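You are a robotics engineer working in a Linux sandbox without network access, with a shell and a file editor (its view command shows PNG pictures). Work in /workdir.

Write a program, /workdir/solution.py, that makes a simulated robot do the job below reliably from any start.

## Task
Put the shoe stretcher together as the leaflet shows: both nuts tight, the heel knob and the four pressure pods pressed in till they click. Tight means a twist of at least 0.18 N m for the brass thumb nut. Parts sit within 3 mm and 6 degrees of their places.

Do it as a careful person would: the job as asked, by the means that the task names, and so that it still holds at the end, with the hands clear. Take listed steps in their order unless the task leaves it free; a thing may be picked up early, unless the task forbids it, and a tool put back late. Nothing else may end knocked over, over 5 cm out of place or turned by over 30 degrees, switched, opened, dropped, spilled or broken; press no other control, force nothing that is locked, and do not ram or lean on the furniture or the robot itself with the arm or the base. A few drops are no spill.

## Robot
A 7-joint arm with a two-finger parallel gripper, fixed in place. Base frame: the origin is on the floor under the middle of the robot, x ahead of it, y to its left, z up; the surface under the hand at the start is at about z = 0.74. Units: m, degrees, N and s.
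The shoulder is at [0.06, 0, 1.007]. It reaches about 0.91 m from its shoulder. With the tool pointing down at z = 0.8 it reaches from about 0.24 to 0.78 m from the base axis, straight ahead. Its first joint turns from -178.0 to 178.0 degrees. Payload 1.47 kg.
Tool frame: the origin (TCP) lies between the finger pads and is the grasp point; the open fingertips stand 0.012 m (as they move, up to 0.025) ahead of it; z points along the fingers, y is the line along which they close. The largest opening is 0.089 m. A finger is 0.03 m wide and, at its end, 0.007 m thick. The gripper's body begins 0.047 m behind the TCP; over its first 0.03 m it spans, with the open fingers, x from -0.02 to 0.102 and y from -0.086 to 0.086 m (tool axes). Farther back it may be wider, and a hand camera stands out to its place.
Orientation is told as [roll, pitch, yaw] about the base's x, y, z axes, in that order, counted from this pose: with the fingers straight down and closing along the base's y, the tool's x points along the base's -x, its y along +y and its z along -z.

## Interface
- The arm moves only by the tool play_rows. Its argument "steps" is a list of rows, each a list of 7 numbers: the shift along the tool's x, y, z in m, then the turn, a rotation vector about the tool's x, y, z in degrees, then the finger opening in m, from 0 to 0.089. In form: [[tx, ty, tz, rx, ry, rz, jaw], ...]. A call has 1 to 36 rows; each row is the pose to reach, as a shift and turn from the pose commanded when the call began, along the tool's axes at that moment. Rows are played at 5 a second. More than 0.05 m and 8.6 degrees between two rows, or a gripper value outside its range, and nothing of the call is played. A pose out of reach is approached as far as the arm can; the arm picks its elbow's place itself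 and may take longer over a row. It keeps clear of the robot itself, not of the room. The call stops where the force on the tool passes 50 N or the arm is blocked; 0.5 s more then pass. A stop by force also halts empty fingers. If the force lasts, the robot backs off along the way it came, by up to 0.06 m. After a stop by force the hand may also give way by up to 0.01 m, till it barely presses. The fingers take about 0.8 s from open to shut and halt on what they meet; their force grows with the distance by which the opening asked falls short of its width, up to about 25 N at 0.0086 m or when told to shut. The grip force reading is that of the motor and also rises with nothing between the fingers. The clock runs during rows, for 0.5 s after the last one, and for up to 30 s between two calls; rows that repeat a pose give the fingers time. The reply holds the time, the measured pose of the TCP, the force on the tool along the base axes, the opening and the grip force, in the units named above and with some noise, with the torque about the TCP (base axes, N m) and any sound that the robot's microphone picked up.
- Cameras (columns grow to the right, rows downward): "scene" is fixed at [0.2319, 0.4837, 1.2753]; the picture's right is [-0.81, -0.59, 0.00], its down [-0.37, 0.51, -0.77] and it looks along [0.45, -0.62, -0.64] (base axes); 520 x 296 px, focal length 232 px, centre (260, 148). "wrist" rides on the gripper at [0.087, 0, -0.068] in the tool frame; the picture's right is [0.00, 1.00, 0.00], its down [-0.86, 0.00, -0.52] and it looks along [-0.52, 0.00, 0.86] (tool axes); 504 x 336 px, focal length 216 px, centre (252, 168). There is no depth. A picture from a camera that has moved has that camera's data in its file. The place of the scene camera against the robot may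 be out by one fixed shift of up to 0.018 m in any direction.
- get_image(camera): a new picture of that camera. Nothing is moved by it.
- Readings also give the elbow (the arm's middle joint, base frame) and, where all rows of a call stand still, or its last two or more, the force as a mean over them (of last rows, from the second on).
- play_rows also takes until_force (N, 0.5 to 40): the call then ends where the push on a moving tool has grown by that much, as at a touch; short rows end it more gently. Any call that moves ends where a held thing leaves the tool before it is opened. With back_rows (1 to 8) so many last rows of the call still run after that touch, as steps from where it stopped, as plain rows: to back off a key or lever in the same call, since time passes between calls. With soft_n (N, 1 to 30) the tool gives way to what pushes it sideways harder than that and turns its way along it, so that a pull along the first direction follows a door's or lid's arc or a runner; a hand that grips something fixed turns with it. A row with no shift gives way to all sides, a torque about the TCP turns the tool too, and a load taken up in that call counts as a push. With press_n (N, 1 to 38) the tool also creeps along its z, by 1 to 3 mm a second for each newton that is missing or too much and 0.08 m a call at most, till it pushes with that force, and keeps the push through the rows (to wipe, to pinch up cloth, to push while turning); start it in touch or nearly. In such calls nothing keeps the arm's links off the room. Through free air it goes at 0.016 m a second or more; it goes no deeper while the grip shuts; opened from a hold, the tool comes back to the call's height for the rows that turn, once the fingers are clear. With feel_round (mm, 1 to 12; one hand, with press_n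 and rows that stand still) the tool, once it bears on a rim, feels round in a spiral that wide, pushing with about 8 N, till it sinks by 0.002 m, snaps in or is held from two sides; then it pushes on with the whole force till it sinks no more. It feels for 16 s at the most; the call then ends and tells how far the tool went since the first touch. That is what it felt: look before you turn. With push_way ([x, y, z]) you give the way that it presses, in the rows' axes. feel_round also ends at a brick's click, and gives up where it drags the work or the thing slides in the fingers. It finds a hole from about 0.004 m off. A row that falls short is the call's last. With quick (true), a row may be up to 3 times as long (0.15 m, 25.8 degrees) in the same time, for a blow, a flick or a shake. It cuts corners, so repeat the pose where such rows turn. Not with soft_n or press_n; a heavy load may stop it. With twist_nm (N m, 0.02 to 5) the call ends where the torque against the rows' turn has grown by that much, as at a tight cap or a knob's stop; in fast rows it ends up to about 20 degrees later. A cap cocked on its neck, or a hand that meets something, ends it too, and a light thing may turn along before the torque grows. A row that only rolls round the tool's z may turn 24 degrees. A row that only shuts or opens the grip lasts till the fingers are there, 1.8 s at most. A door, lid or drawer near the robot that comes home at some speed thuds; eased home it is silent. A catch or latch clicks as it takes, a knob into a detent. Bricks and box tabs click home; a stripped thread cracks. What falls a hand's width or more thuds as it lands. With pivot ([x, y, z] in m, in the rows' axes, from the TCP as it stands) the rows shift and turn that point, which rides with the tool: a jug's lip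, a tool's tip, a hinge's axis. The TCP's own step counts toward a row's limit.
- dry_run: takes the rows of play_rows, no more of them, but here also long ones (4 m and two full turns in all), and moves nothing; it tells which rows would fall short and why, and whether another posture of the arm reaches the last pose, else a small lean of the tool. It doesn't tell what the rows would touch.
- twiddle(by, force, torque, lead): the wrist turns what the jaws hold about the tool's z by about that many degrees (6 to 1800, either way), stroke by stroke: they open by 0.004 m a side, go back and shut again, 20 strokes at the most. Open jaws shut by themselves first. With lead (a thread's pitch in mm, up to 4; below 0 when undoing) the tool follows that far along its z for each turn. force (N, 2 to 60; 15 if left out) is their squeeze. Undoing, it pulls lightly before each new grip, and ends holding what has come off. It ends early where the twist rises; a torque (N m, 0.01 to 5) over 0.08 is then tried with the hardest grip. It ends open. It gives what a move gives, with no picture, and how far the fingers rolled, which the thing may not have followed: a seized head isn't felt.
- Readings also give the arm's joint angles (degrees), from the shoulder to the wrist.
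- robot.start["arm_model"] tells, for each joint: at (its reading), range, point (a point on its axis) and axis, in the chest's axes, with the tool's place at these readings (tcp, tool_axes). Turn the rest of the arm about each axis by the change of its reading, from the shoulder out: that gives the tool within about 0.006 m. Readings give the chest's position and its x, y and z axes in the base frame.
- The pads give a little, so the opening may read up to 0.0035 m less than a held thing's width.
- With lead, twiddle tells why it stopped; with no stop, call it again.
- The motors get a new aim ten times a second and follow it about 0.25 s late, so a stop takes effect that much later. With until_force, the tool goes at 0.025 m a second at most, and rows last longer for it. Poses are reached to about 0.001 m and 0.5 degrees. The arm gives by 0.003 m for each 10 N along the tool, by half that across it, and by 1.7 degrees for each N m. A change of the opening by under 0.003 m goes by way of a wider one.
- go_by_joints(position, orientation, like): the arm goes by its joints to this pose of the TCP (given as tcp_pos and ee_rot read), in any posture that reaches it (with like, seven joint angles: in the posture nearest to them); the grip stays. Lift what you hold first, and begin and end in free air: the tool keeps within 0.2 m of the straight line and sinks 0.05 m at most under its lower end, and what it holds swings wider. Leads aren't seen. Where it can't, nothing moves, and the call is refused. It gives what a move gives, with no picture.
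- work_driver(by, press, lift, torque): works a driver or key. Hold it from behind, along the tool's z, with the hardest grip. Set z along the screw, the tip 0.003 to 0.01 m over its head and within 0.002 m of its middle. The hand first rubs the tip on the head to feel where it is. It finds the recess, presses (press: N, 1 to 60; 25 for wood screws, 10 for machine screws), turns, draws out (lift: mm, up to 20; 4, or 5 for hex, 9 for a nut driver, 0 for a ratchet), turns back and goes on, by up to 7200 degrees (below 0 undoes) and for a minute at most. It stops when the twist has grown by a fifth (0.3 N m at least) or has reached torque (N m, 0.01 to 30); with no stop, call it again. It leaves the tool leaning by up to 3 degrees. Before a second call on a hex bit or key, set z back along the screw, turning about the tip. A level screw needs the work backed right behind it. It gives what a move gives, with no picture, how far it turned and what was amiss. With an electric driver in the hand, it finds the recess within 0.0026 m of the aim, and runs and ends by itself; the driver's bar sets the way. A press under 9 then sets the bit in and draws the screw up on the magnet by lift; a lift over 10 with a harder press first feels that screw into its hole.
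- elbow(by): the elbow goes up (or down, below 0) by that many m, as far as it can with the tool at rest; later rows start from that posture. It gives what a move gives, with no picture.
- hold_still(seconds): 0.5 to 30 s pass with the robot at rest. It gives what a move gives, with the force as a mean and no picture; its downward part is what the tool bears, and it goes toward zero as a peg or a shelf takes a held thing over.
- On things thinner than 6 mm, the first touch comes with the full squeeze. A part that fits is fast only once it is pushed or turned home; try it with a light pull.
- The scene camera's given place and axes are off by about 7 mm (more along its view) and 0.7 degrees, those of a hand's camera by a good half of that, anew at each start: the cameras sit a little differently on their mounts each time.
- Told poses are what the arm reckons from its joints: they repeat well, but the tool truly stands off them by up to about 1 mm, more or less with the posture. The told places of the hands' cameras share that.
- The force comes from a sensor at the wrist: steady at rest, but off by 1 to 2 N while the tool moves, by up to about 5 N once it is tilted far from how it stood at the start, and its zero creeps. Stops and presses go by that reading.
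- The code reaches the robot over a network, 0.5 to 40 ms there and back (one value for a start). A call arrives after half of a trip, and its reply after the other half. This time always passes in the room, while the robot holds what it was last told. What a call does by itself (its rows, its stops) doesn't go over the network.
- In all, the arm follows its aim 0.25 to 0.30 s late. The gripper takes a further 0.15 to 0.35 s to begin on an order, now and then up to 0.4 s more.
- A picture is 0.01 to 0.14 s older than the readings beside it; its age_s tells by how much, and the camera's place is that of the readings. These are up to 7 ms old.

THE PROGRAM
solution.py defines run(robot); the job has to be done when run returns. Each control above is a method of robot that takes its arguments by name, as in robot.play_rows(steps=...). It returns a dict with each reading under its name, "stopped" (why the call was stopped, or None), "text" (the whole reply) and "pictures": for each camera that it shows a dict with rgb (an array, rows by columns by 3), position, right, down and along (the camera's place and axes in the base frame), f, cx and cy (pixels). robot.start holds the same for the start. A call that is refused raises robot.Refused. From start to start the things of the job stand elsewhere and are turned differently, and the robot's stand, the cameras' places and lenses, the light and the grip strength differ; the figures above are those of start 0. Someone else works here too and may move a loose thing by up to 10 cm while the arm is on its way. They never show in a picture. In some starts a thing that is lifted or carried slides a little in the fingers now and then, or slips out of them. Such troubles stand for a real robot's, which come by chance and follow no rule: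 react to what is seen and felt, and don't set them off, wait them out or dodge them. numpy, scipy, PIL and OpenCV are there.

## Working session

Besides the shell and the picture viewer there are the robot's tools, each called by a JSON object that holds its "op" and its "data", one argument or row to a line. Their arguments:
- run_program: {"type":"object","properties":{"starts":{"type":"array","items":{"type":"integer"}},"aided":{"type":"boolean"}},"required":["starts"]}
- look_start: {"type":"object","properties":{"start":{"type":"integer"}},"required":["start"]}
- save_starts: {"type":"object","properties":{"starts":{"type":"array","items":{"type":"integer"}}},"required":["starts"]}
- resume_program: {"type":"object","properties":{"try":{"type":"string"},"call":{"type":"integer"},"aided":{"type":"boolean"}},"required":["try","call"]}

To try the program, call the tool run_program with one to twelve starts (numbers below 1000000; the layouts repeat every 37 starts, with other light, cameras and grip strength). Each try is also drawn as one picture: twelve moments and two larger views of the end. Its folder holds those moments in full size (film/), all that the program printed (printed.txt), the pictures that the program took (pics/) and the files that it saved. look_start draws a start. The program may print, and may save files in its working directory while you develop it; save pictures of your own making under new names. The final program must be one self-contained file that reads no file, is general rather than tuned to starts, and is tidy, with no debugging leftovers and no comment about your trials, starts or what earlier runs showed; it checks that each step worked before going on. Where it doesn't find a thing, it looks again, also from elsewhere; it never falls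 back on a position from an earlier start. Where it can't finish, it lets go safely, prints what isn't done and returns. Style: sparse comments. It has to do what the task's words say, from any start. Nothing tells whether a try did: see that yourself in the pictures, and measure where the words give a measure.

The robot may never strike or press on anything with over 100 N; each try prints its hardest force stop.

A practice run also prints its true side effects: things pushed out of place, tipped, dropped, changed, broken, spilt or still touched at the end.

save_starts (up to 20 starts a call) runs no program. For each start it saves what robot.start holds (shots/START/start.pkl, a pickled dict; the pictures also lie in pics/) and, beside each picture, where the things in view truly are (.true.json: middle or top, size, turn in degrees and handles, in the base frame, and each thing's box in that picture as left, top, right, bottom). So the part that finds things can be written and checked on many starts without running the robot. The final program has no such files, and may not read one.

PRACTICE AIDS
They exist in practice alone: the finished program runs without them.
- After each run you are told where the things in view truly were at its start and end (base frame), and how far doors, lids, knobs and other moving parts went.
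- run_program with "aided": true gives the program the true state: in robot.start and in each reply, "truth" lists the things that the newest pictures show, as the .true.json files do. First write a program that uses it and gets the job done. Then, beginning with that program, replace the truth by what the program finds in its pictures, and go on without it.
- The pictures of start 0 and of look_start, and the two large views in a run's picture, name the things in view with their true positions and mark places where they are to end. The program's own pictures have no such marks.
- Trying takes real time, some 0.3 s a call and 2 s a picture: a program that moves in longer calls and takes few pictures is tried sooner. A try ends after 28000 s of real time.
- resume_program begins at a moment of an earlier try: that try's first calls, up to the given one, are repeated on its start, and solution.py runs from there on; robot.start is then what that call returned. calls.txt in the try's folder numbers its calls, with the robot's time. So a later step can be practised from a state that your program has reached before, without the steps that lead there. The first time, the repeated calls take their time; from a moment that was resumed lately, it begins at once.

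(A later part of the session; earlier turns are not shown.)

```bash
cd /workdir; cat dev/src/h_pilot.py dev/src/g_plan.py
```

```text
# ---------------------------------------------------------------- getting about and looking

def backed(T, distance):
    """T drawn back upward, in the plane between the fingers."""
    way = UP - T[:3, 1] * T[2, 1]
    return shift(*way / norm(way) * distance) @ T


class Pilot:
    """Moves the hand round what stands on the table, and keeps the picture of the table up to date."""

    def __init__(self, robot):
        self.arm, self.world = Arm(robot), World()
        self.kinematics = self.arm.kinematics
        self.bed = self.held = self.hold = self.width = None

    def terrain(self):
        """The heights to keep above. A loose part may have been moved to wherever the last views do not reach."""
        loose = [t.shape.points[:, 2].max() for t in self.world.all(*PARTS) if not t.mounted and t is not self.held]
        floor, views = max([25, *loose]), self.arm.views
        if self.held:
            explained = (np.maximum(view.hsv[..., 1] < 0.25, view.cover(self.world.things)) for view in views)
            floor = np.where(cv2.resize(Mosaic(views, COARSE)(explained), PLAN.shape[:2]) > 0.6, 3, floor)
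        return cv2.dilate(np.float32(np.maximum(self.world.relief([self.held]), floor)), disc(7))

    def route(self, goal):
        """Up, across above everything on the way, and down to the goal."""
        arm, joints = self.arm, self.kinematics.solve(goal)
        if joints is None:
            raise Setback('a place is out of reach')
        body, terrain = hand_skin(int(max(arm.gap, arm.jaw))), self.terrain()
        if self.held:
            body = np.vstack([body, apply(inv(self.hold), part_skin(self.held.shape))])
        count = int(np.abs(joints - arm.joints).max() / 1.5) + 2
        path = [arm.T, *(self.kinematics.forward(q)[0] for q in np.linspace(arm.joints, joints, count)[1:-1]), goal]
        safe = maximum_filter1d([T[2, 3] + 14 - clearance(T, body, terrain) for T in path], 3 if self.held else 9)
        safe[[0, -1]] = np.maximum(safe[[0, -1]], (arm.T[2, 3], goal[2, 3]))
        safe = np.minimum(np.maximum.accumulate(safe), np.maximum.accumulate(safe[::-1])[::-1])
        places, slope = np.array(path)[:, :2, 3], 1.5 if self.held else 0.5
        safe = (safe - slope * norm(places[:, None] - places, axis=2)).max(1)
        path = [self.kinematics.drawn_in(shift(0, 0, z - T[2, 3]) @ T) for T, z in zip(path, safe)]
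        lifts = [shift(0, 0, min(z - T[2, 3], LIFT)) @ T for T, z in [(arm.T, safe[0]), (goal, safe[-1])]]
        return [self.kinematics.drawn_in(lifts[0]), *path, self.kinematics.drawn_in(lifts[1]), goal]

    def go(self, path, stride, **options):
        self.arm.follow(path, stride, **options)
        self.check_grip()

    def check_grip(self):
        if self.held and ('left the tool' in self.arm.stopped or self.arm.gap < self.width - 4):
            raise Setback('it slipped out of the fingers')

    def travel(self, goal):
        for lean in (45, 10, 10):
            if abs(self.arm.joints[2]) > 80:
                self.untangle()
            self.arm.raise_elbow(lean)
            self.go(self.route(goal), 22 if self.held else 36)
            if apart(self.arm.T, goal) < 4:
                return
            if self.arm.stopped:
                break
        raise Setback('the arm did not get there')

    def untangle(self):
        """Brings an arm that has wound itself up back to its usual posture, well above the table."""
        high = self.overlooking(np.clip(bearing(self.arm.T[:3, 3] - SHOULDER), -118, 118), 315, 15)
        self.go(self.route(high), 22)
        if self.arm.T[2, 3] > 200:
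            with suppress(self.arm.robot.Refused):
                self.arm.swing_to(high)

    def aimed(self, spot, heading, pitch, distance):
        """The tool pose that points the camera at the spot."""
        T = rz(heading) @ ry(-pitch) @ DOWN
        eye = T @ self.arm.mount
        return shift(*spot - eye[:3, 3] - distance * eye[:3, 2]) @ T

    def roomy(self, T, relief):
        return clearance(T, hand_skin(int(OPEN)), relief) > 15 and self.kinematics.solve(T) is not None

    def views_from(self, poses):
        views, self.arm.jaw = [], OPEN
        for T in poses:
            self.travel(T)
            self.arm.await_fingers()
            views.append(self.arm.look())
        return views

    def views_of(self, spot, distance=170, count=3, turned=0):
        """Pictures of a spot from places well apart, with the hand turned by about that much."""
        relief, side = np.maximum(cv2.dilate(self.world.relief(), disc(7)), 45), bearing(spot - SHOULDER)
        now = wrap(bearing((swing(self.arm.T[:3, 2], -UP) @ self.arm.T)[:3, 0]) - side + turned)
        options = product([now, *range(-150, 151, 30)], (0, 15, 30, 45, 60, -15), (1, 1.25, 1.5))
        for turn, pitch, far in sorted(options, key=lambda o: abs(o[0] - now) / 5 + abs(o[1]) + 150 * o[2]):
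            T = self.aimed(spot, side + turn, pitch, distance * far)
            offsets = np.array([(0, -0.38, 0), (0, 0.38, 0), (-0.4, 0, 0)][:count]) * distance * far
            poses = [shift(*apply(rz(side + turn), offset)) @ T for offset in offsets]
            if all(self.roomy(P, relief) for P in poses):
                return self.views_from(poses)
        raise Setback('there is no place to look from')

    def sweep(self, side, offset=0):
        """Pictures of all the table within reach, round the given bearing."""
        stations = [(a, 595, 36) for a in range(-60, 61, 30)] + [(a, 315, 15) for a in (54, 18, -18, -54)]
        views = []
        for turn, radius, pitch in stations:
            with suppress(Setback):
                views += self.views_from([self.overlooking(np.clip(side + offset + turn, -118, 118), radius, pitch)])
        return views

    def overlooking(self, side, radius=595, pitch=36):
        return self.aimed(SHOULDER + apply(rz(side), X * radius), side, pitch, 410)

    def get_bearings(self):
        """Looks round for the green bed, and surveys the table from there."""
        for side in (0, 30, -30, 70, -70, 120, -120):
            self.arm.swing_to(self.overlooking(side, 500, 25))
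            view = self.arm.look()
            green = (Mosaic([view], COARSE)([view.colour('green')]) > 0.5) & (norm(COARSE - SHOULDER, axis=2) < 750)
            if green.sum() > 300 and self.survey(bearing(np.median(COARSE[green], axis=0) - SHOULDER) + side / 6):
                return
        raise Unfinished('the stretcher bed is not to be found')

    def survey(self, side):
        """Finds the bed, learns from it how the camera sits, and then finds the parts."""
        far, self.world = self.sweep(side), World()
        self.world.find_table(far)
        self.world.find_leaflet(far, side)
        self.world.scan(far, radius=750, colours=['green'])
        for bed in self.world.all(BED):
            relief = cv2.dilate(self.world.relief(), disc(20))
            poses = [self.aimed(apply(bed.T, (x, 0, 15)), side + turn, 0, distance)
                     for x, turn, distance in [(0, -135, 250), (60, -50, 205), (-70, 45, 205), (20, 135, 215)]]
            views = self.views_from(T for T in poses if self.roomy(T, relief)) + [v for v in far if v.sees(bed.middle)]
            told, results = self.arm.mount, []
            for turn in (0, 180):
                results.append((judge(BED, calibrate(self.arm, bed.T @ rz(turn), views), views), self.arm.mount))
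                self.arm.mount = told
            best, mount = max(results, key=lambda result: result[0].quality)
            if best.quality > SURE:
                self.bed, bed.T, bed.mounted, self.arm.mount = bed, best.T, True, mount
                self.world.scan(far)
                return True
        return False

    def track_bed(self, views, guess=None):
        """Follows the bed, which is loose, with all that is mounted on it. False if the views do not show it."""
        riders = [t for t in self.world.things if t.mounted]
        others = [(t.shape, t.T) for t in riders if t is not self.bed]
        if self.held:
            others.append((self.held.shape, self.arm.T @ inv(self.hold)))
        guess = self.bed.T if guess is None else guess
        found = max((judge(BED, refine(BED, guess, views, FLAT, spans, others), views, others)
                     for spans in [(4, 3, 2, 2), (20, 14, 9, 6, 4, 3, 2, 2)]), key=lambda thing: thing.quality)
        if found.quality < 0.38:
            return False
        self.world.move(riders, found.T @ inv(self.bed.T))
        return True

    def refind_bed(self):
        views, fresh = self.views_of(self.bed.middle, 330), World()
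        fresh.scan(views, self.bed.middle, 250, colours=['green'])
        for found in fresh.all(BED):
            self.track_bed(views, found.T @ rz(180 * (found.T[:3, 0] @ self.bed.T[:3, 0] < 0)))

    def over_bed(self, spot, margin=0):
        return (np.abs(apply(inv(self.bed.T), spot)[:2]) < BED.points[:, :2].max(0) + margin).all()

    def inspect(self, spot, distance=170, afresh=None, sure=SURE, turned=0):
        views = self.views_of(spot, distance, 3, turned)
        if self.over_bed(spot, 40) and not self.track_bed(views):
            self.refind_bed()
        self.world.scan(views, spot, 0.7 * distance, afresh, sure)

    def find(self, shape, last):
        """A loose part of this shape, seen from close by; last is where one was last known to be."""
        for search, turned in enumerate((0, 70, -70, 140, 0)):
            tried, sure = [], SURE - 0.08 * (search > 0 and shape.radius < 30)
            while leads := [spot for spot in self.world.leads(shape, last) if all(norm(spot - t) > 25 for t in tried)]:
                tried.append(leads[0])
                with suppress(Setback):
                    self.inspect(leads[0], shape.sight, shape.colour, sure, turned)
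                    near = [t for t in self.world.loose(shape) if norm(t.middle - leads[0]) < 45]
                    if near:
                        return min(near, key=lambda thing: norm(thing.middle - leads[0]))
                if search == 0 and not self.world.loose(shape):
                    break
            if search == 0:
                with suppress(Setback):
                    self.inspect(tried[0] if tried else last, 320)
            elif search < 4:
                self.world.scan(self.sweep(bearing(self.bed.middle - SHOULDER), (15, -15, 0)[search - 1]))
        raise Unfinished('it is not to be found')


# ---------------------------------------------------------------- choosing grips

REGRIP = 4.0


@cache
def holds(shape):
    """Every way to hold a part: the tool's pose in the part's frame, the width held, and a cost."""
    poses, widths, costs = [], [], []
    for rank, (corners, axis, width) in enumerate(shape.grips):
        middle = corners.mean(0)
        patch = np.unique(np.vstack(corners[:, None] + corners) / 2, axis=0)
        sides = [*range(-12, 13, 2), *[-24, -18, 18, 24] * int(np.ptp(corners) > 18)]
        offsets = box(sides, [0], np.arange(-6, 14, 1.5) - tip(width))
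        for sign, angle in product((1, -1), range(0, 360, 5)):
            turn = swing(Y, axis) @ ry(angle) @ rz(90 - 90 * sign)
            on_pad = (patch - middle) @ turn[:3, :3] - offsets[:, None]
            depth = np.minimum(15 - np.abs(on_pad[..., 0]), tip(width) - on_pad[..., 2]).max(1)
            nearest = ((shape.points - middle) @ turn[:3, 2]).min() - offsets[:, 2]
            good = (depth >= 3) & (nearest > -41)
            block = np.tile(turn, (good.sum(), 1, 1))
            block[:, :3, 3] = middle + offsets[good] @ turn[:3, :3].T
            poses.append(block)
            widths.append(np.full(len(block), width))
            blind = 1.0 * (shape is SPINDLE and turn[0, 0] > 0)
            costs.append(16 / depth[good] + 0.06 * (np.abs(offsets[good, 0]) + offsets[good, 2] + tip(width))
                         + blind + 0.8 * (rank > 0))
    return np.vstack(poses), np.concatenate(widths), np.concatenate(costs)


def strain(shape, T, relief=None):
    """What each hold costs, by the hand's slant, with the part at T; infinite where the hand has no room."""
    poses, widths, _ = holds(shape)
    up = T[2] @ poses
    pitch, roll = np.degrees(np.arctan2(up[:, 0], -up[:, 2])), np.degrees(np.arcsin(np.clip(up[:, 1], -1, 1)))
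    cost = 0.025 * np.abs(pitch) + 0.05 * np.maximum(pitch - 55, 0) + 0.06 * np.abs(roll)
    cost[(pitch < -38) | (pitch > 68) | (np.abs(roll) > 57)] = np.inf
    for width in set(widths):
        index = np.flatnonzero((widths == width) & np.isfinite(cost))
        pieces = fingers(width + 4)
        tips = np.vstack([box((-15.5, -8, 0, 8, 15.5), np.unique(p[:, 1]), [tip(width)]) for p in pieces[:2]])
        body = np.vstack(pieces[4:] + PALM)
        room = np.minimum((up[index, :3] @ tips.T).min(1) - 1.2, (up[index, :3] @ body.T).min(1) - 5) + up[index, 3]
        cost[index[room < 0]] = np.inf
        if relief is not None:
            index = index[room >= 0]
            tools = T @ poses[index]
            points = tips @ tools[:, :3, :3].transpose(0, 2, 1) + tools[:, None, :3, 3]
            cost[index[(points[..., 2] - relief[cell_of(points)]).min(1) < 1]] = np.inf
    return cost


def alike(shape, T):
    """The poses that are the same as T for a part with this symmetry."""
    poses = [T @ twin for twin in shape.twins]
    if shape.axis is None:
        return poses
    if abs(T[2, :3] @ shape.axis) > 0.97:
        return [P @ pose(shape.axis * spin) for P in poses for spin in range(0, 360, 15)]
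    side = np.cross(Y, shape.axis)
    return [P @ pose(shape.axis * (bearing([P[2, :3] @ side, P[2, 1]]) + spin)) for P in poses for spin in (0, -12, 12, 180, 168, 192)]


def pinches(shape, T):
    """Rough grips from above on any portion of a part, as tool pose and width, the surest first."""
    points, balance = apply(T, part_skin(shape, 1.5 + shape.radius / 80)), apply(T, shape.grips[0][0].mean(0))
    lengthwise, options = bearing(np.linalg.eigh(np.cov(points[:, :2].T))[1][:, 1]), []
    for yaw, pitch in product(range(0, 360, 15), (0, 30)):
        frame = shift(*balance) @ rz(lengthwise + yaw) @ ry(-pitch) @ DOWN
        local = apply(inv(frame), points)
        for x in np.linspace(local[:, 0].min() - 8, local[:, 0].max() + 8, 20):
            band = local[np.abs(local[:, 0] - x) < 17]
            for depth in (*range(4, 12), 12, 14, 17, 20, 24):
                z = band[:, 2].min() + depth
                held, near = band[(np.abs(band[:, 0] - x) < 14) & (band[:, 2] < z - 1)], band[band[:, 2] < z + 2]
                if len(held) < 8:
                    continue
                low, high = held[:, 1].min(), held[:, 1].max()
                width, flare = high - low, np.ptp(near[:, 1]) - high + low
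                a, b = held[held[:, 1] < low + 0.7].mean(0), held[held[:, 1] > high - 0.7].mean(0)
                if 4 < width < 70 and flare < 2:
                    cost = flare + (between(b - a, Y) / 15) ** 2 + norm(a + b) / shape.radius + 12 / depth + pitch / 40
                    cost += abs(a[0] + b[0] - 2 * x) / 30 + abs(low + high) / 50 + (norm(a + b) / 70) ** 2
                    options.append((cost, frame @ shift(x, (low + high) / 2, z - tip(width)), width))
    return [option[1:] for option in sorted(options, key=lambda option: option[0])]


def tried_before(tools, shunned):
    """How many of the grips that failed each tool pose resembles."""
    return sum((norm(tools[..., :3, 3] - tool[:3, 3], axis=-1) < 8) & (abs(tools[..., :3, 1] @ tool[:3, 1]) > 0.9)
               for tool in shunned)


class Planner:
    """Finds a grip that takes a part to its seat, or else to a spot where it can be gripped better."""

    def __init__(self, world, kinematics, thing, seat):
        self.world, self.kinematics, self.thing, self.shape = world, kinematics, thing, thing.shape
        self.relief = cv2.dilate(world.relief([thing]), disc(1))
        self.poses, self.widths, self.costs = holds(self.shape)
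        self.seats = [(T, self.usable(T) * (4 if self.shape.radius < 60 else 10)) for T in alike(self.shape, seat)]
        direct = np.min([cost for _, cost in self.seats], axis=0)
        direct[direct > direct.min() + 2.6] = np.inf
        rests = [strain(self.shape, rest) for rest in self.shape.rests]
        landings = [(strain(self.shape, T) + REGRIP, rest) for T, rest in self.shape.landings]
        onward = np.full(len(rests), np.inf)
        for _ in range(4):
            self.ends = np.array([direct] + [cost + onward[rest] for cost, rest in landings])
            totals = [rest + self.costs + self.ends.min(0) for rest in rests]
            onward, self.next_holds = np.min(totals, axis=1), np.argmin(totals, axis=1)

    def usable(self, T):
        cost = strain(self.shape, T, self.relief)
        index = np.flatnonzero(np.isfinite(cost))
        cost[index[~self.kinematics.in_reach(shift(0, 0, LIFT) @ T @ self.poses[index])]] = np.inf
        return cost

    def room(self, tool, width):
        """How wide the fingers can open round something of this width; 0 if the hand cannot be there."""
        gaps = (int(width) + more for more in (4, 8, 13))
        fits = list(takewhile(lambda gap: clearance(tool, hand_skin(gap), self.relief) > 0.5, gaps))
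        if fits and all(self.kinematics.solve(shift(0, 0, z) @ tool) is not None for z in (0, LIFT)):
            return max(fits)
        return 0

    def opening(self, T, hold):
        return self.room(T @ self.poses[hold], self.widths[hold])

    def end_for(self, end, hold, T):
        """Where the part, taken from T, can be let go, and how wide the fingers may open there."""
        def turning(P):
            heading = wrap(bearing((P @ self.poses[hold])[:3, 0]) - bearing(P[:3, 3] - SHOULDER))
            return norm(turn_of(inv(T) @ P)) + abs(heading)

        def leads_on(P):
            return apart(T, P) > 25 and self.opening(P @ inv(landing) @ self.shape.rests[rest], self.next_holds[rest])

        landing, rest = self.shape.landings[end - 1]
        if end == 0:
            groups = [[seat for seat, cost in self.seats if cost[hold] < self.ends[0, hold] + 0.5]]
        else:
            groups = [[shift(*spot) @ rz(yaw) @ landing for yaw in range(0, 360, 30)]
                      for spot in self.world.free_spots(self.thing)]
        makeshift = None
        for places in groups:
            found = [(place, self.opening(place, hold)) for place in sorted(places, key=turning)]
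            for place, gap in sorted(found, key=lambda option: -option[1]):
                if gap and (end == 0 or leads_on(place)):
                    return place, gap
                if gap and between(T[2, :3], place[2, :3]) > 20:
                    makeshift = makeshift or (place, gap)
        return makeshift

    def plan(self, shunned, aside):
        starts, options = alike(self.shape, self.thing.T), []
        for k, T in enumerate(starts):
            tools = T @ self.poses
            heading = np.degrees(np.arctan2(tools[:, 1, 0], tools[:, 0, 0])) - bearing(T[:3, 3] - SHOULDER)
            failed = tried_before(tools, shunned)
            total = self.usable(T) + self.costs + self.ends + 0.003 * np.abs(wrap(heading))
            total += np.where(failed > 2, np.inf, 3 * failed)
            if aside:
                total[0] = np.inf
            options += [(total[end, hold], k, end, hold) for end, hold in np.argwhere(total < total.min() + 12)]
        failures = [0] * len(self.ends)
        for _, k, end, hold in sorted(options)[:20000]:
            gap = failures[end] < 25 and self.opening(starts[k], hold)
            found = gap and self.end_for(end, hold, starts[k])
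            if found:
                return Plan(starts[k], self.poses[hold], self.widths[hold], gap, *found, end == 0)
            failures[end] += bool(gap) * (1 if end == 0 else 5)
        return self.rough_plan(shunned)

    def rough_plan(self, shunned):
        """Any grip that gets the part out of a tight spot."""
        for tool, width in sorted(pinches(self.shape, self.thing.T), key=lambda pinch: tried_before(pinch[0], shunned)):
            if gap := self.room(tool, width):
                return Plan(self.thing.T, inv(self.thing.T) @ tool, width, gap, None, gap, False)
        raise Setback('there is no way to grip it')


Plan = namedtuple('Plan', 'start hold width gap end end_gap seats')
```

```bash
cd /workdir; cat dev/src/e_world.py dev/src/f_arm.py
```

```text
# ---------------------------------------------------------------- what lies where

CELL, HALF = 2.0, 500
PLAN = grid(SHOULDER, HALF, CELL, 0).astype(np.float32)
COARSE = PLAN[::3, ::3]
SURE = 0.5


def cell_of(points):
    cells = np.clip(np.round((np.asarray(points)[..., :2] - SHOULDER[:2]) / CELL).astype(int) + HALF, 0, 2 * HALF)
    return cells[..., 1], cells[..., 0]


def window(low, high):
    (top, left), (bottom, right) = cell_of(low), cell_of(high)
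    return slice(top, bottom + 1), slice(left, right + 1)


def heights(things):
    """A map of how high the things stand."""
    result = np.zeros(PLAN.shape[:2], np.float32)
    for thing in things:
        for piece, planes in zip(thing.shape.pieces, thing.shape.planes):
            corners, planes = apply(thing.T, piece), planes @ inv(thing.T)
            area = window(corners.min(0) - CELL, corners.max(0) + CELL)
            slope = planes[:, 2] + 1e-7
            z = -(PLAN[area][..., :2] @ planes[:, :2].T + planes[:, 3] - 0.5 * norm(planes[:, :2], axis=1)) / slope
            top, bottom = z[..., slope > 0].min(2), z[..., slope < 0].max(2)
            result[area] = np.maximum(result[area], top * (top >= bottom))
    return result


class Mosaic:
    """Averages one image for each view over the points of a level plane."""

    def __init__(self, views, plane):
        self.pixels = [np.float32(view.project(plane, np.float32(view.eye))) for view in views]
        self.seen = [sample(view.free, pixels) * (norm(plane - view.eye[:3, 3], axis=2) < 2.2 * view.eye[2, 3])
                     for view, pixels in zip(views, self.pixels)]

    def __call__(self, images):
        total = sum(sample(image, pixels) * seen for image, pixels, seen in zip(images, self.pixels, self.seen))
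        return np.float32(total / np.maximum(sum(self.seen), 1))


class World:
    def __init__(self):
        self.things, self.puzzles = [], []
        self.table = np.ones(PLAN.shape[:2], bool)
        self.bare = np.zeros(PLAN.shape[:2], bool)

    def all(self, *shapes):
        return [thing for thing in self.things if thing.shape in shapes]

    def loose(self, shape):
        return [thing for thing in self.all(shape) if not thing.mounted]

    def relief(self, without=()):
        return heights([thing for thing in self.things if thing not in without])

    @staticmethod
    def move(things, change):
        for thing in things:
            thing.T = change @ thing.T

    def leads(self, shape, last):
        """Places where such a part may be, the likeliest first."""
        groups = [[t.middle for t in self.loose(shape)], [spot for colour, spot in self.puzzles if colour == shape.colour],
                  [t.middle for t in self.all(*PARTS) if t.shape.colour == shape.colour and not t.mounted],
                  [t.middle for t in self.all(LINK_REST) if shape is LINK]]
        return [spot for group in groups for spot in sorted(group, key=lambda spot: norm(spot - last))
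                if norm(spot - SHOULDER) < 900]

    def free_spots(self, thing):
        """Places on the table with room for the thing, the handiest first."""
        free = cv2.morphologyEx(np.uint8(self.bare), cv2.MORPH_CLOSE, disc(12)) & (self.relief([thing]) == 0)
        for _, spot in self.puzzles:
            free[window(spot - 12, spot + 12)] = 0
        room, inland = (cv2.distanceTransform(np.uint8(area), cv2.DIST_L2, 5)[::15, ::15] * CELL - thing.shape.radius
                        for area in (free, self.table))
        places = PLAN[::15, ::15]
        cost = (norm(places - thing.middle, axis=2) + np.abs(norm(places - SHOULDER, axis=2) - 480)
                - 4 * np.minimum(room, 70) - 1.5 * np.minimum(inland, 200))
        return places[room > 25][np.argsort(cost[room > 25])][:25]

    def find_table(self, views):
        """Cuts the floor off the plan by straight lines."""
        mosaic = Mosaic(views, COARSE)
        grey, floor = (mosaic(view.colour(name) for view in views) for name in ('table', 'floor'))
        votes, points = (floor - grey).ravel(), COARSE.reshape(-1, 3)
        for _ in range(3):
            points, votes, cuts = points[votes != 0], votes[votes != 0], []
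            for angle in range(360):
                gains = np.cumsum(np.bincount(((points @ rz(angle)[:3, 0] + 1600) / 4).astype(int), votes, 1))
                cuts.append((gains.max(), angle, gains.argmax() * 4 - 1596))
            gain, angle, edge = max(cuts)
            if gain < 300:
                break
            votes = votes * (points @ rz(angle)[:3, 0] > edge)
            self.table &= PLAN @ rz(angle)[:3, 0] > edge
        self.bare = self.table & (cv2.resize(grey, PLAN.shape[:2]) > 0.5)

    def find_leaflet(self, views, side):
        """It stands beyond the bed, whose bearing is side, and is known by its bright lower edge."""
        mosaic = Mosaic(views, COARSE)
        grey, paper = (mosaic(view.colour(name) for view in views) for name in ('table', 'paper'))
        image, guesses, away = paper * self.table[::3, ::3] - grey * (1 - paper), [], COARSE - SHOULDER
        beyond = away @ rz(side)[:3, 0] > np.maximum(400, 0.68 * norm(away, axis=2))
        for yaw in side + np.arange(-60, 60, 2):
            mask = np.zeros((91, 91), np.float32)
            paint(mask, apply(rz(yaw), box((-40, 30), (-250, 250), [0]))[:, :2] / (3 * CELL) + 45, -0.6)
            paint(mask, apply(rz(yaw), box((0, 40), (-215, 215), [0]))[:, :2] / (3 * CELL) + 45, 1)
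            _, score, _, (x, y) = cv2.minMaxLoc(cv2.filter2D(image, -1, mask, borderType=cv2.BORDER_CONSTANT) * beyond)
            guesses.append((score, shift(*COARSE[y, x]) @ rz(yaw)))
        score, T = max(guesses, key=lambda guess: guess[0])
        if score > 300:
            self.things.append(Thing(LEAFLET, T))
            behind = apply(T, [(0, 215, 0), (0, -215, 0), (600, 500, 0), (600, -500, 0)])
            self.table &= paint(np.zeros(self.table.shape, np.uint8), (behind - SHOULDER)[:, :2] / CELL + HALF) == 0

    def scan(self, views, centre=SHOULDER, radius=1000, afresh=None, sure=SURE,
             colours=('red', 'steel', 'wood', 'brass', 'blue', 'orange')):
        """Brings the things within radius of centre up to date; one of colour afresh at the centre is sought anew."""
        def near(point):
            return norm((point - centre)[:2]) < radius

        def in_focus(colour, point):
            return colour == afresh and norm((point - centre)[:2]) < (150 if colour == 'red' else 45)

        former = []
        for thing in [t for t in self.things if near(t.middle) and not t.mounted and t.shape in PARTS]:
            showing = [view for view in views if view.sees(thing.middle)]
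            if showing:
                again = fitted([(thing.shape, thing.T)], showing, FLAT, self.before(thing.middle, thing))
                if again.quality < 0.4 or in_focus(thing.shape.colour, thing.middle):
                    self.things.remove(thing)
                    former.append(again)
                elif len(showing) > 1:
                    thing.T = again.T
        self.puzzles = [(colour, spot) for colour, spot in self.puzzles if not near(spot)]
        area = window(centre - radius - 80, centre + radius + 80)
        mosaic = Mosaic(views, PLAN[area] + np.float32(UP * 14))
        for colour in colours:
            if colour != 'steel':
                self.seek(colour, views, mosaic, area, near, in_focus, sure)
            elif not any(near(link.middle) or link.mounted for link in self.all(LINK)):
                self.seek_link(views, near)
        for thing in former:
            if thing.quality > 0.6 and all(norm(t.middle - thing.middle) > thing.shape.radius / 2 + 5
                                           for t in self.things if not t.mounted and t.shape.colour == thing.shape.colour):
                self.things.append(thing)

    def before(self, spot, but=None):
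        """The parts that may hide a thing at this spot."""
        return [(t.shape, t.T) for t in self.all(*PARTS)
                if t is not but and norm((t.middle - spot)[:2]) < t.shape.radius + 35]

    def seek_link(self, views, near):
        ground, found = self.relief(), []
        for T in [T for view in views for T in hole_pairs(view, (7, 20, 58))]:
            spot = T[:3, 3]
            if near(spot) and self.table[cell_of(spot)] and ground[cell_of(spot)] < spot[2] + 20 \
                    and spot[2] < ground[window(spot - 30, spot + 30)].max() + 15:
                found.append(self.settle([(LINK, T)], [view for view in views if view.sees(spot)], spot))
        best = max(found, key=lambda thing: thing.quality, default=None)
        if best and best.quality > SURE:
            self.things.append(best)

    def settle(self, guesses, views, spot, tumbled=()):
        """Fits the guesses as lying level, and as leaning if the pictures clearly say so."""
        def merit(thing):
            afloat = max(clearance(thing.T, part_skin(thing.shape), ground), -thing.bottom) * (close and not shiny)
            bonus = 0.03 * (thing.T[2, 2] > 0.99)
            if close and thing.shape in PLUGS and thing.T[2, 2] < -0.5:
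                bonus = 0.3 * (judge(STEM, thing.T, views, others).quality - 0.25)
            return thing.quality - 0.07 * np.clip(afloat - 1, 0, 3) + bonus

        if not views or not guesses:
            return Thing(None, None)
        others, ground = self.before(spot), cv2.dilate(self.relief(), disc(1))
        close, shiny = len(views) > 1 and views[0].eye[2, 3] < 300, guesses[0][0] is SPINDLE
        best = fitted(guesses, views, FLAT if shiny or len(views) < 2 else LEVEL, others, merit=merit)
        if close and best.shape in PLUGS:
            cap = apply(best.T, UP * 14)
            ends_up = [(best.shape, shift(*cap) @ ry(tilt) @ shift(0, 0, -14)) for tilt in (0, 180)]
            best = max(best, fitted(ends_up, views, LEVEL, others, merit=merit), key=merit)
        if close and best.shape in PARTS:
            leaning = fitted([(best.shape, best.T), *tumbled], views, FREE, others, merit=merit)
            if merit(leaning) > merit(best) + (0.11 if shiny else 0.05):
                return leaning
        if best.bottom < 2.5 or best.shape not in PARTS:
            T = shift(0, 0, -best.bottom) @ best.T
            best = judge(best.shape, refine(best.shape, T, views, FLAT, (3, 2), others), views, others)
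        return best

    def seek(self, colour, views, mosaic, area, near, in_focus, sure):
        """Explains the patches of one colour, the largest first."""
        done = ~self.table[area]
        shapes = [shape for shape in SHAPES if shape.colour == colour]
        for _ in range(14):
            known = self.all(*shapes, LEAFLET, *[LINK, SPINDLE] * (colour == 'wood'))
            open_to = [view.free * (1 - view.cover(known)) for view in views]
            share = mosaic(view.colour(colour) * free for view, free in zip(views, open_to))
            patches = cv2.morphologyEx(np.uint8((share > 0.3) & ~done), cv2.MORPH_OPEN, disc(2))
            _, labels, stats, centres = cv2.connectedComponentsWithStats(cv2.dilate(patches, disc(2)))
            spots = PLAN[area][0, 0] + np.c_[centres * CELL, np.full(len(centres), 14)]
            order = [k for k in np.argsort(-stats[:, 4]) if k and near(spots[k])]
            if not order:
                return
            spot, size = spots[order[0]], stats[order[0], 2:4].max() * CELL
            showing = sorted((k for k, view in enumerate(views) if view.sees(spot)),
                             key=lambda k: norm(views[k].eye[:3, 3] - spot))[:3]
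            seen = [views[k] for k in showing]
            evidence = [(2 * views[k].colour(colour) - 1) * open_to[k] for k in showing]
            at_large = [shape for shape in shapes if sum(t.mounted for t in self.all(shape)) <= (shape in PAIRS)]
            thing = self.identify(at_large, seen, evidence, spot, size, in_focus(colour, spot))
            if thing.shape is BED:
                return self.things.append(thing)
            needed = sure if in_focus(colour, spot) else SURE
            if thing.quality > needed and all(norm(thing.middle - other.middle) > 9 for other in self.all(*shapes)):
                self.things.append(thing)
            else:
                done |= labels == order[0]
                self.puzzles.append((colour, spot))

    def identify(self, shapes, views, evidence, spot, size, thorough):
        relief = self.relief()
        levels = [np.median(relief[window(spot - 12, spot + 12)])]
        if thorough:
            levels += [*np.percentile(relief[window(spot - size / 2 - 5, spot + size / 2 + 5)], (70, 93))]
        levels = {0, *(3 * round(z / 3) for z in levels if 5 < z < 75)}

        def guesses(rests_of, count):
            found = []
            for shape in shapes:
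                poses = [shift(0, 0, z) @ rest for z in levels for rest in rests_of(shape)] + CRADLED * (shape is SPINDLE)
                if views and (shape.radius < size + 25 or shape is SPINDLE):
                    found += matches(shape, poses if shape in PARTS else shape.rests, views, evidence, spot[:2],
                                     size / 2 + 10 + max(levels) / 2)
            found = sorted((match for match in found if any(view.sees(apply(match[2], match[1].middle)) for view in views)),
                           key=lambda match: -match[0])
            kinds = [match[1] for match in found]
            return [(shape, T) for k, (score, shape, T) in enumerate(found)
                    if score > 0.5 * found[0][0] and (k < count or shape not in kinds[:k])]

        if not thorough:
            thing = self.settle(guesses(lambda shape: shape.rests[:1], 12), views, spot)
            if thing.quality > 0.62:
                return thing
        level = guesses(lambda shape: shape.rests + shape.perches, 12 + 6 * len(levels))
        thing = self.settle(level, views, spot)
        if thorough and thing.quality < 0.75 and SPINDLE not in shapes:
            thing = self.settle(level, views, spot, guesses(tumbles, 24))
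        return thing


# ---------------------------------------------------------------- the arm

DOWN = rx(180)
PALM = [box((-20, 102), (-55, 55), (-77, -47)), box((0, 108), (-50, 50), (-110, -77)),
        lathe((40, -77), (40, -150), (48, -160), (48, -290)), lathe((76, -155), (76, -180))]


def skin(piece, spacing):
    """Points spread over the faces of a convex piece."""
    points = []
    for a, b, c in piece[ConvexHull(piece).simplices]:
        n = int(2 * max(norm(b - a), norm(c - a)) / spacing) + 1
        u, v = np.array(np.tril_indices(n + 1))[..., None] / n
        points.append(a + (1 - u) * (b - a) + v * (c - a))
    points = np.vstack([piece, *points])
    return points[np.unique(np.round(points / spacing), axis=0, return_index=True)[1]]


@cache
def hand_skin(gap):
    return np.vstack([skin(piece, spacing) for piece, spacing in zip(fingers(gap) + PALM, [3] * 4 + [7] * 4 + [15] * 2)])


@cache
def part_skin(shape, spacing=4):
    return np.vstack([skin(piece, spacing) for piece in shape.pieces])


def clearance(T, points, relief):
    points = apply(T, points)
    return (points[:, 2] - relief[cell_of(points)]).min()


def blend(A, B, share):
    T = A @ pose(turn_of(inv(A) @ B) * share)
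    T[:3, 3] += (B[:3, 3] - A[:3, 3]) * share
    return T


class Kinematics:
    """The arm with its elbow up, kept well inside its joints' ranges."""
    LOW, HIGH = np.array([(-165, 165), (-100, 105), (-1, 1), (8, 178), (-140, 140), (14, 150), (-160, 160)]).T

    def __init__(self, start):
        model = start['arm_model']
        chest = shift(*np.array(start['chest position']) * 1000 - TABLE)
        chest[:3, :3] = np.transpose(start['chest axes'])
        self.zero, self.points = np.array(model['at']), apply(chest, np.array(model['point']) * 1000)
        self.axes = np.array(model['axis']) @ chest[:3, :3].T
        self.tool = tool_pose(start)
        self.shoulder = self.points[1]
        x, y, z = apply(inv(self.tool), self.points[5])
        self.wrist_back, self.wrist_aside = -z, np.hypot(x, y)

    def forward(self, joints):
        T, points, axes = np.eye(4), [], []
        for point, axis, angle in zip(self.points, self.axes, joints - self.zero):
            points.append(apply(T, point))
            axes.append(T[:3, :3] @ axis)
            turn = pose(axis * angle)
            turn[:3, 3] = point - turn[:3, :3] @ point
            T = T @ turn
        return T @ self.tool, np.array(points), np.array(axes)

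    def in_reach(self, poses):
        """A quick test of many poses, by the distance from shoulder to wrist."""
        z = poses[..., :3, 2]
        arm = poses[..., :3, 3] - self.wrist_back * z - self.shoulder
        along = (arm * z).sum(-1)
        return np.hypot(along, norm(arm - along[..., None] * z, axis=-1) - self.wrist_aside) < 640

    def drawn_in(self, T):
        """T moved toward the shoulder until it is in reach."""
        out = (T[:3, 3] - SHOULDER) * [1, 1, 0]
        moved = (shift(*-out / norm(out) * distance) @ T for distance in range(0, 300, 5))
        return next((P for P in moved if self.in_reach(P)), T)

    def solve(self, T):
        """The joint angles for a tool pose, or None."""
        if not self.in_reach(T):
            return None
        side = bearing(T[:3, 3] - self.wrist_back * T[:3, 2] - self.shoulder)
        heading = bearing((swing(T[:3, 2], -UP) @ T)[:3, 0])
        joints = np.array([side, 15, 0, 85, 0, 70, wrap(side - heading)])
        for _ in range(30):
            now, points, axes = self.forward(joints)
            error = np.r_[T[:3, 3] - now[:3, 3], turn_of(T @ inv(now)) * 4]
            if norm(error) < 0.3:
                joints = wrap(joints)
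                return joints if (joints > self.LOW).all() and (joints < self.HIGH).all() and points[5, 2] > 85 else None
            slopes = np.c_[np.radians(np.cross(axes, now[:3, 3] - points)), axes * 4]
            slopes[2] = 0
            step = np.linalg.solve(slopes @ slopes.T + 0.01 * np.eye(7), slopes @ error)
            joints = joints + step * min(1, 25 / np.abs(step).max())
        return None


class Arm:
    """The robot's controls, in this program's units. It also stands for the wrist camera."""

    def __init__(self, robot):
        self.robot, self.jaw, self.heard, self.views = robot, OPEN, '', deque(maxlen=7)
        self.kinematics = Kinematics(robot.start)
        self.note(robot.start)
        picture = robot.start['pictures']['wrist']
        eye = shift(*np.array(picture['position']) * 1000 - TABLE)
        eye[:3, :3] = Rotation.from_matrix(np.transpose([picture[k] for k in ('right', 'down', 'along')])).as_matrix()
        self.mount, self.grey = inv(self.T) @ eye, 120

    def note(self, reply):
        self.T, self.gap, self.stopped = tool_pose(reply), reply['finger_gap'] * 1000, reply['stopped'] or ''
        self.joints, self.force = np.array(reply['joint angles']), np.array(reply.get('mean force', reply['force']))
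        self.time, self.heard = reply['time'], self.heard + str(reply.get('heard', ''))

    def look(self):
        self.views.append(View(self.robot.get_image(camera='wrist')['pictures']['wrist'], self.T, self.gap, self))
        return self.views[-1]

    def play(self, poses, **options):
        steps = [inv(self.T) @ T for T in poses]
        rows = [np.r_[step[:3, 3] / 1000, turn_of(step), self.jaw / 1000].round(6).tolist() for step in steps]
        self.note(self.robot.play_rows(steps=rows, **options))

    def follow(self, path, stride, **options):
        """Goes through the poses, by stride mm a row at most. False if something stopped the arm."""
        path = [self.T, *path]
        times = np.cumsum([0] + [max(norm(B[:3, 3] - A[:3, 3]) / stride, norm(turn_of(inv(A) @ B)) / 7.5, 1e-6)
                                 for A, B in zip(path, path[1:])])
        marks = np.interp(np.linspace(0, times[-1], int(times[-1]) + 2)[1:], times, range(len(path)))
        rows = [blend(path[int(m)], path[min(int(m) + 1, len(path) - 1)], m % 1) for m in marks] + path[-1:]
        for k in range(0, len(rows), 36):
            step = inv(self.T) @ rows[k]
            if norm(step[:3, 3]) > 49 or norm(turn_of(step)) > 8.5:
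                return False
            self.play(rows[k:k + 36], **options)
            if self.stopped:
                return False
        return True

    def settle(self, T):
        for _ in range(3):
            if apart(self.T, T) > 0.25 and not self.stopped:
                self.follow([T], 10)

    def grip(self, jaw):
        self.jaw = min(jaw, OPEN)
        self.play([self.T] * 3)

    def await_fingers(self):
        if abs(self.gap - self.jaw) > 1.5:
            self.grip(self.jaw)

    def twiddle(self, way=1):
        self.note(self.robot.twiddle(by=1800 * way, lead=1.0 * way, torque=0.25 if way > 0 else 0.4))

    def press(self, force, rows=5, **options):
        way = self.T[:3, :3].T @ -UP
        self.play([self.T] * rows, press_n=force, push_way=way.round(4).tolist(), **options)

    def swing_to(self, T):
        joints = self.kinematics.solve(T)
        angles = Rotation.from_matrix((T @ ry(180))[:3, :3]).as_euler('xyz', degrees=True)
        self.note(self.robot.go_by_joints(position=((T[:3, 3] + TABLE) / 1000).tolist(), orientation=angles.tolist(),
                                          like=(self.joints if joints is None else joints).tolist()))

    def raise_elbow(self, lean):
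        if abs(self.joints[2]) > lean:
            self.note(self.robot.elbow(by=0.2))
```

```bash
cd /workdir; cat dev/src/a_geo.py dev/src/b_shapes.py | cut -c1-170
```

```text
"""Assembles the shoe stretcher. Lengths are in mm, angles in degrees, z counts from the table."""
from collections import deque, namedtuple
from contextlib import suppress
from functools import cache
from itertools import product, takewhile

import cv2
import numpy as np
from numpy.linalg import inv, norm
from scipy.ndimage import maximum_filter1d
from scipy.spatial import ConvexHull
from scipy.spatial.transform import Rotation

TABLE = np.array([0.0, 0.0, 740.0])
SHOULDER = np.array([60.0, 0.0, 0.0])
UP = np.array([0.0, 0.0, 1.0])
OPEN = 89.0
LIFT = 45


class Unfinished(Exception):
    """A step cannot be done."""


class Setback(Exception):
    """An attempt has failed; another may work."""


# ---------------------------------------------------------------- geometry

def pose(turn=(0, 0, 0), at=(0, 0, 0)):
    T = np.eye(4)
    T[:3, :3] = cv2.Rodrigues(np.radians(np.asarray(turn, float)))[0]
    T[:3, 3] = at
    return T


def shift(x, y, z):
    return pose(at=(x, y, z))


def rx(angle):
    return pose((angle, 0, 0))


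def ry(angle):
    return pose((0, angle, 0))


def rz(angle):
    return pose((0, 0, angle))


def turn_of(T):
    return Rotation.from_matrix(T[:3, :3]).as_rotvec(degrees=True)


def apply(T, points):
    return np.asarray(points) @ T[:3, :3].T + T[:3, 3]


def wrap(angle):
    return (angle + 180) % 360 - 180


def bearing(v):
    return np.degrees(np.arctan2(v[1], v[0]))


def between(a, b):
    return np.degrees(np.arccos(np.clip(np.dot(a, b) / norm(a) / norm(b), -1, 1)))


def swing(a, b):
    """The shortest turn that takes direction a to direction b."""
    axis = np.cross(a, b)
    axis = axis / norm(axis) if norm(axis) > 1e-9 else np.array([0.0, 1.0, 0.0])
    return pose(axis * between(a, b))


def about(point, T):
    return shift(*point) @ T @ shift(*-np.asarray(point))


def apart(A, B):
    """The distance between two poses, a degree counting as a mm."""
    step = inv(A) @ B
    return max(norm(step[:3, 3]), norm(turn_of(step)))


def box(xs, ys, zs):
    return np.array(list(product(xs, ys, zs)), float)


def ring(x, y, z, radius, count=20):
    a = np.linspace(0, 2 * np.pi, count, endpoint=False)
    return np.c_[x + radius * np.cos(a), y + radius * np.sin(a), np.full(count, float(z))]


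def lathe(*profile, x=0, y=0):
    return np.vstack([ring(x, y, z, radius) for radius, z in profile])


def disc(radius):
    return cv2.getStructuringElement(cv2.MORPH_ELLIPSE, (2 * radius + 1, 2 * radius + 1))


# ---------------------------------------------------------------- the things and the hand

class Shape:
    """Convex pieces, plus flat marks (holes, slots, labels) given as (corners, normal, shade).

    It may be set down in any of its rests, or in a lean, given with the number of the rest that it
    topples into. It may also be found in one of its perches.
    """

    def __init__(self, name, colour, pieces, steel=(), marks=(), grips=(), rests=((0, 0, 0),), leans=(), perches=(),
                 axis=None, twins=((0, 0, 0),)):
        self.name, self.colour, self.marks, self.grips = name, colour, list(marks), list(grips)
        self.coloured = len(pieces)
        hulls = [ConvexHull(p) for p in [*pieces, *steel]]
        self.pieces = [h.points[h.vertices] for h in hulls]
        self.planes = [np.unique(h.equations.round(5), axis=0) for h in hulls]
        self.points = np.vstack(self.pieces)
        self.middle = (self.points.min(0) + self.points.max(0)) / 2
        self.radius = norm(self.points - self.middle, axis=1).max()
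        self.sight = max(170, 2.15 * self.radius)
        self.axis = None if axis is None else np.array(axis, float)
        self.twins = [about(self.middle, pose(t)) for t in twins]
        self.rests, self.perches = ([self.laid(pose(t)) for t in turns] for turns in (rests, perches))
        self.landings = [*zip(self.rests, range(len(rests))), *((self.laid(pose(t)), rest) for t, rest in leans)]

    def laid(self, T):
        """T moved so that the thing touches z = 0 with its middle over the origin."""
        x, y, _ = apply(T, self.middle)
        return shift(-x, -y, -apply(T, self.points)[:, 2].min()) @ T


def hole(x, y, z, radius, facing=1, shade=-1):
    return ring(x, y, z, radius), UP * facing, shade


def mirror(points):
    return np.asarray(points) * [1, -1, 1]


def slab(length, width, height, edge):
    a = np.radians([0, 30, 60, 90])
    corner = np.array([(np.cos(u) * np.cos(v), np.sin(u) * np.cos(v), np.sin(v)) for u in a for v in a])
    corner = (corner - 1) * edge + np.array([length, width, height]) / 2
    return np.vstack([corner * s for s in box(*[(-1, 1)] * 3)]) + UP * height / 2


def plug(name, colour, pieces, width, waist, tilts, shaky_tilts):
    return Shape(name, colour, [*pieces, *STEM.pieces], axis=UP, grips=[(box([0], [0], waist), Y, width)],
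                 rests=np.outer(tilts, Y), perches=np.outer(shaky_tilts, Y))


def heel_block():
    def side(levels, inner):
        return np.array([point for z, r in levels for point in [(0.81 * r, inner, z), (0.81 * r, r, z), *(
            (-r * np.cos(a), r * np.sin(a), z) for a in np.linspace(np.arcsin(inner / r), np.pi / 2, 8))]])

    levels = [(0, 24.8), (6, 27.1), (25, 26.3), (37.3, 24.5), (45, 19.7)]
    leg, roof = side(levels, 4.9), side(levels[2:], 0)
    return Shape('heel block', 'wood', [leg, mirror(leg), np.vstack([roof, mirror(roof)])],
                 marks=[hole(0, 0, 45, 2.9), hole(0, 15, 0, 3.2, -1), hole(0, -15, 0, 3.2, -1),
                        (box([21.7], (-4.9, 4.9), (4, 25.5)), X, -1), (box((-24, 20), (-4.9, 4.9), [0]), -UP, -1)],
                 rests=[UPRIGHT, OVER, (0, 92, 0), (92, 0, 0), (-92, 0, 0), (0, -92, 0)],
                 grips=[(box((2, 10), [0], (10, 20)), Y, 54), (box((-10, 10), (-10, 10), [22.5]), UP, 45),
                        (box([-2.3], (-6, 6), (10, 26)), X, 48)])


def toe_block(name, side):
    plan = np.array([(0, 0), (0, 35.6), (50, 41), (75, 39.9), (97, 36), (115, 29.3), (130, 20.4), (140, 11.2),
                     (145, 4), (145, 0)])
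    levels = [(0, .978, .943), (11, 1, 1), (22.3, .964, .968), (32, .88, .89), (36, .827, .77)]
    body = np.vstack([np.c_[plan * (a, b) - (14, 17), np.full(len(plan), z)] for z, a, b in levels])
    return Shape(name, 'wood', [body * (1, side, 1)],
                 marks=[hole(0, 0, 36, 3.2), hole(44, 0, 36, 2.9), hole(82, -6 * side, 36, 2.9),
                        hole(0, 0, 0, 3.2, -1), hole(64, -6 * side, 0, 3.2, -1)],
                 rests=[UPRIGHT, OVER, X * 90 * side], perches=[X * -96 * side, Y * -90],
                 leans=[(X * 35 * side, 0), (X * -39 * side, 0), (X * 125 * side, 2)],
                 grips=[(box((36, 56), [3 * side], (12, 26)), Y, 40),
                        (box((25, 70), (-11 * side, 7 * side), [18]), UP, 36)])


X, Y = np.eye(3)[:2]
UPRIGHT, OVER = (0, 0, 0), (0, 180, 0)
PEG = 8
STEM = Shape('peg', 'steel', [], steel=[lathe((1.7, 0), (2.8, 1.5), (2.8, PEG))])
PINS = [(x, y * side, top) for x, y, top in [(24, 26, 71.5), (88, 20, 22.7), (-100, 15, 27.6)] for side in (1, -1)]
BED = Shape('stretcher bed', 'green',
            [slab(330.3, 115, 14.8, 4.5), *(box((-154.5, -145.5), (5 * s, 11.8 * s), (14, 40.6)) for s in (1, -1))],
            steel=[box((65.3, 84.3), (-1.8, 1.8), (15, 20.5)),
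                   *(lathe((2.9, 15), (2.9, top), x=x, y=y) for x, y, top in PINS)],
            marks=[(box((-70.3, 0.1), (-51.2, -38.8), [15]), UP, 1), *(hole(*pin, 2.9, shade=1) for pin in PINS[2:])])
WEDGE = Shape('wedge', 'brass',
              [box((-20, 13), (-8, 8), (0, 13.6)), *(box((-20, 13), (4.3 * s, 8 * s), (0, 27)) for s in (1, -1)),
               np.vstack([box((8.7, 13), (-8, 8), (0, 27)), box([20], (-3.8, 3.8), (0, 27))])],
              marks=[(box((-20, 8.7), (-4.3, 4.3), [27]), UP, -1), (box((-10, 10), (-2.2, 2.2), [0]), -UP, -1),
                     (np.vstack([box((-20, 13), (-8, 8), [27]), box([20], (-3.8, 3.8), [27])]), UP, 0)],
              rests=[UPRIGHT, OVER, (90, 0, 0), (-90, 0, 0), (0, -90, 0), (0, 90, 0)],
              grips=[(box((-10, 10), [0], (7, 20)), Y, 16.5), (box([0], (-2, 2), (5, 20)), X, 40),
                     (box((-10, 10), (-4, 4), [13.5]), UP, 27)])
HEEL = heel_block()
LEFT_TOE, RIGHT_TOE = toe_block('left toe block', 1), toe_block('right toe block', -1)
LINK = Shape('link', 'steel', [], steel=[slab(77.8, 23.6, 7, 1)],
             marks=[hole(x, 0, z, 3.2, facing) for x in (-26, 26) for z, facing in [(7, 1), (0, -1)]],
             twins=[UPRIGHT, OVER, (180, 0, 0), (0, 0, 180)], grips=[(box((-12, 12), [0], (1, 6)), Y, 24)])
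NUT = Shape('thumb nut', 'brass', [lathe((12.7, 0), (13.1, 1.5), (13.1, 9.3), (12.7, 10.8))],
            marks=[hole(0, 0, 10.8, 2.9), hole(0, 0, 0, 2.9, -1)], axis=UP, rests=[UPRIGHT, (0, 90, 0)],
            grips=[(box([0], [0], (1, 10)), Y, 26)])
KNOB = plug('heel knob', 'brass', [lathe((9.6, 13.7), (9.6, 21), (7.6, 22.8)), lathe((6.8, PEG), (6.8, 14))],
            20, (14, 21), (0, 64, 90, 103), (115, 180))
BLUE = plug('blue pod', 'blue', [lathe((10.3, 7.8), (10.3, 15.6), (8.2, 19), (4, 21))],
            21, (8, 16), (0, 42, 90, 103), (122, 153, 180))
ORANGE = plug('orange pod', 'orange', [lathe((7.8, 7.8), (7.8, 16), (6.4, 19.2), (3.4, 21))],
              16, (8, 16), (0, 90, 103), (52, 115, 151, 180))
SPINDLE = Shape('spindle', 'red', [apply(ry(90), lathe((8, -140.5), (12.8, -134.7), (12.8, -103.5), (8.9, -95.3)))],
                steel=[apply(ry(90), lathe((r, a), (r, b))) for r, a, b in [(3.7, -95.3, 140.5), (7.5, -78.3, -73)]],
                axis=X, grips=[(box([-18], [0], [0]), Y, 8)])
SPINDLE.rests = [SPINDLE.laid(ry(2.1))]
CRADLED = [shift(0, 0, 20), shift(0, 0, 33)]
RACK = Shape('pod rack', 'wood', [box((-69, 69), (-43, 43), (0, 14))])
SPINDLE_REST = Shape('spindle rest', 'wood', [box((-90, 90), (-18, 18), (0, 6)),
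                                              *(box((80 * s, 90 * s), (-18, 18), (0, 24)) for s in (1, -1))])
LINK_REST = Shape('link rest', 'wood', [box((-30, 30), (-22, 22), (0, 4)),
                                        *(box((19 * s, 25 * s), (-25, 25), (0, 11)) for s in (1, -1))])
LEAFLET = Shape('leaflet', 'paper', [np.vstack([box((-8, 185), (-220, 220), [0]), box([185], (-220, 220), [265])])])
PARTS = [WEDGE, SPINDLE, HEEL, LEFT_TOE, RIGHT_TOE, LINK, NUT, KNOB, BLUE, ORANGE]
PLUGS, PAIRS = (KNOB, BLUE, ORANGE), (NUT, BLUE, ORANGE)
SHAPES = [*PARTS, BED, RACK, SPINDLE_REST, LINK_REST]


def tip(gap):
    """How far the fingertips stand ahead of the TCP."""
    return np.sqrt(55 ** 2 - (gap / 2 - 9) ** 2) - 30


def fingers(gap):
    sections = [[(0, 0), (7.5, 0), (0, -9), (7.5, -9)], [(0, -7), (12, -7), (0, -38), (14, -38)],
                [(0, -37), (19, -38), (36, -57), (42, -75), (0, -75)]]
    return [np.array([(x, side * (gap / 2 + y), tip(gap) + z) for y, z in section for x in (-16, 16)])
            for section in sections for side in (1, -1)]


def tool_pose(reading):
    T = shift(*np.array(reading['tcp_pos']) * 1000 - TABLE)
    T[:3, :3] = Rotation.from_euler('xyz', reading['ee_rot'], degrees=True).as_matrix()
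    return T @ ry(180)
```

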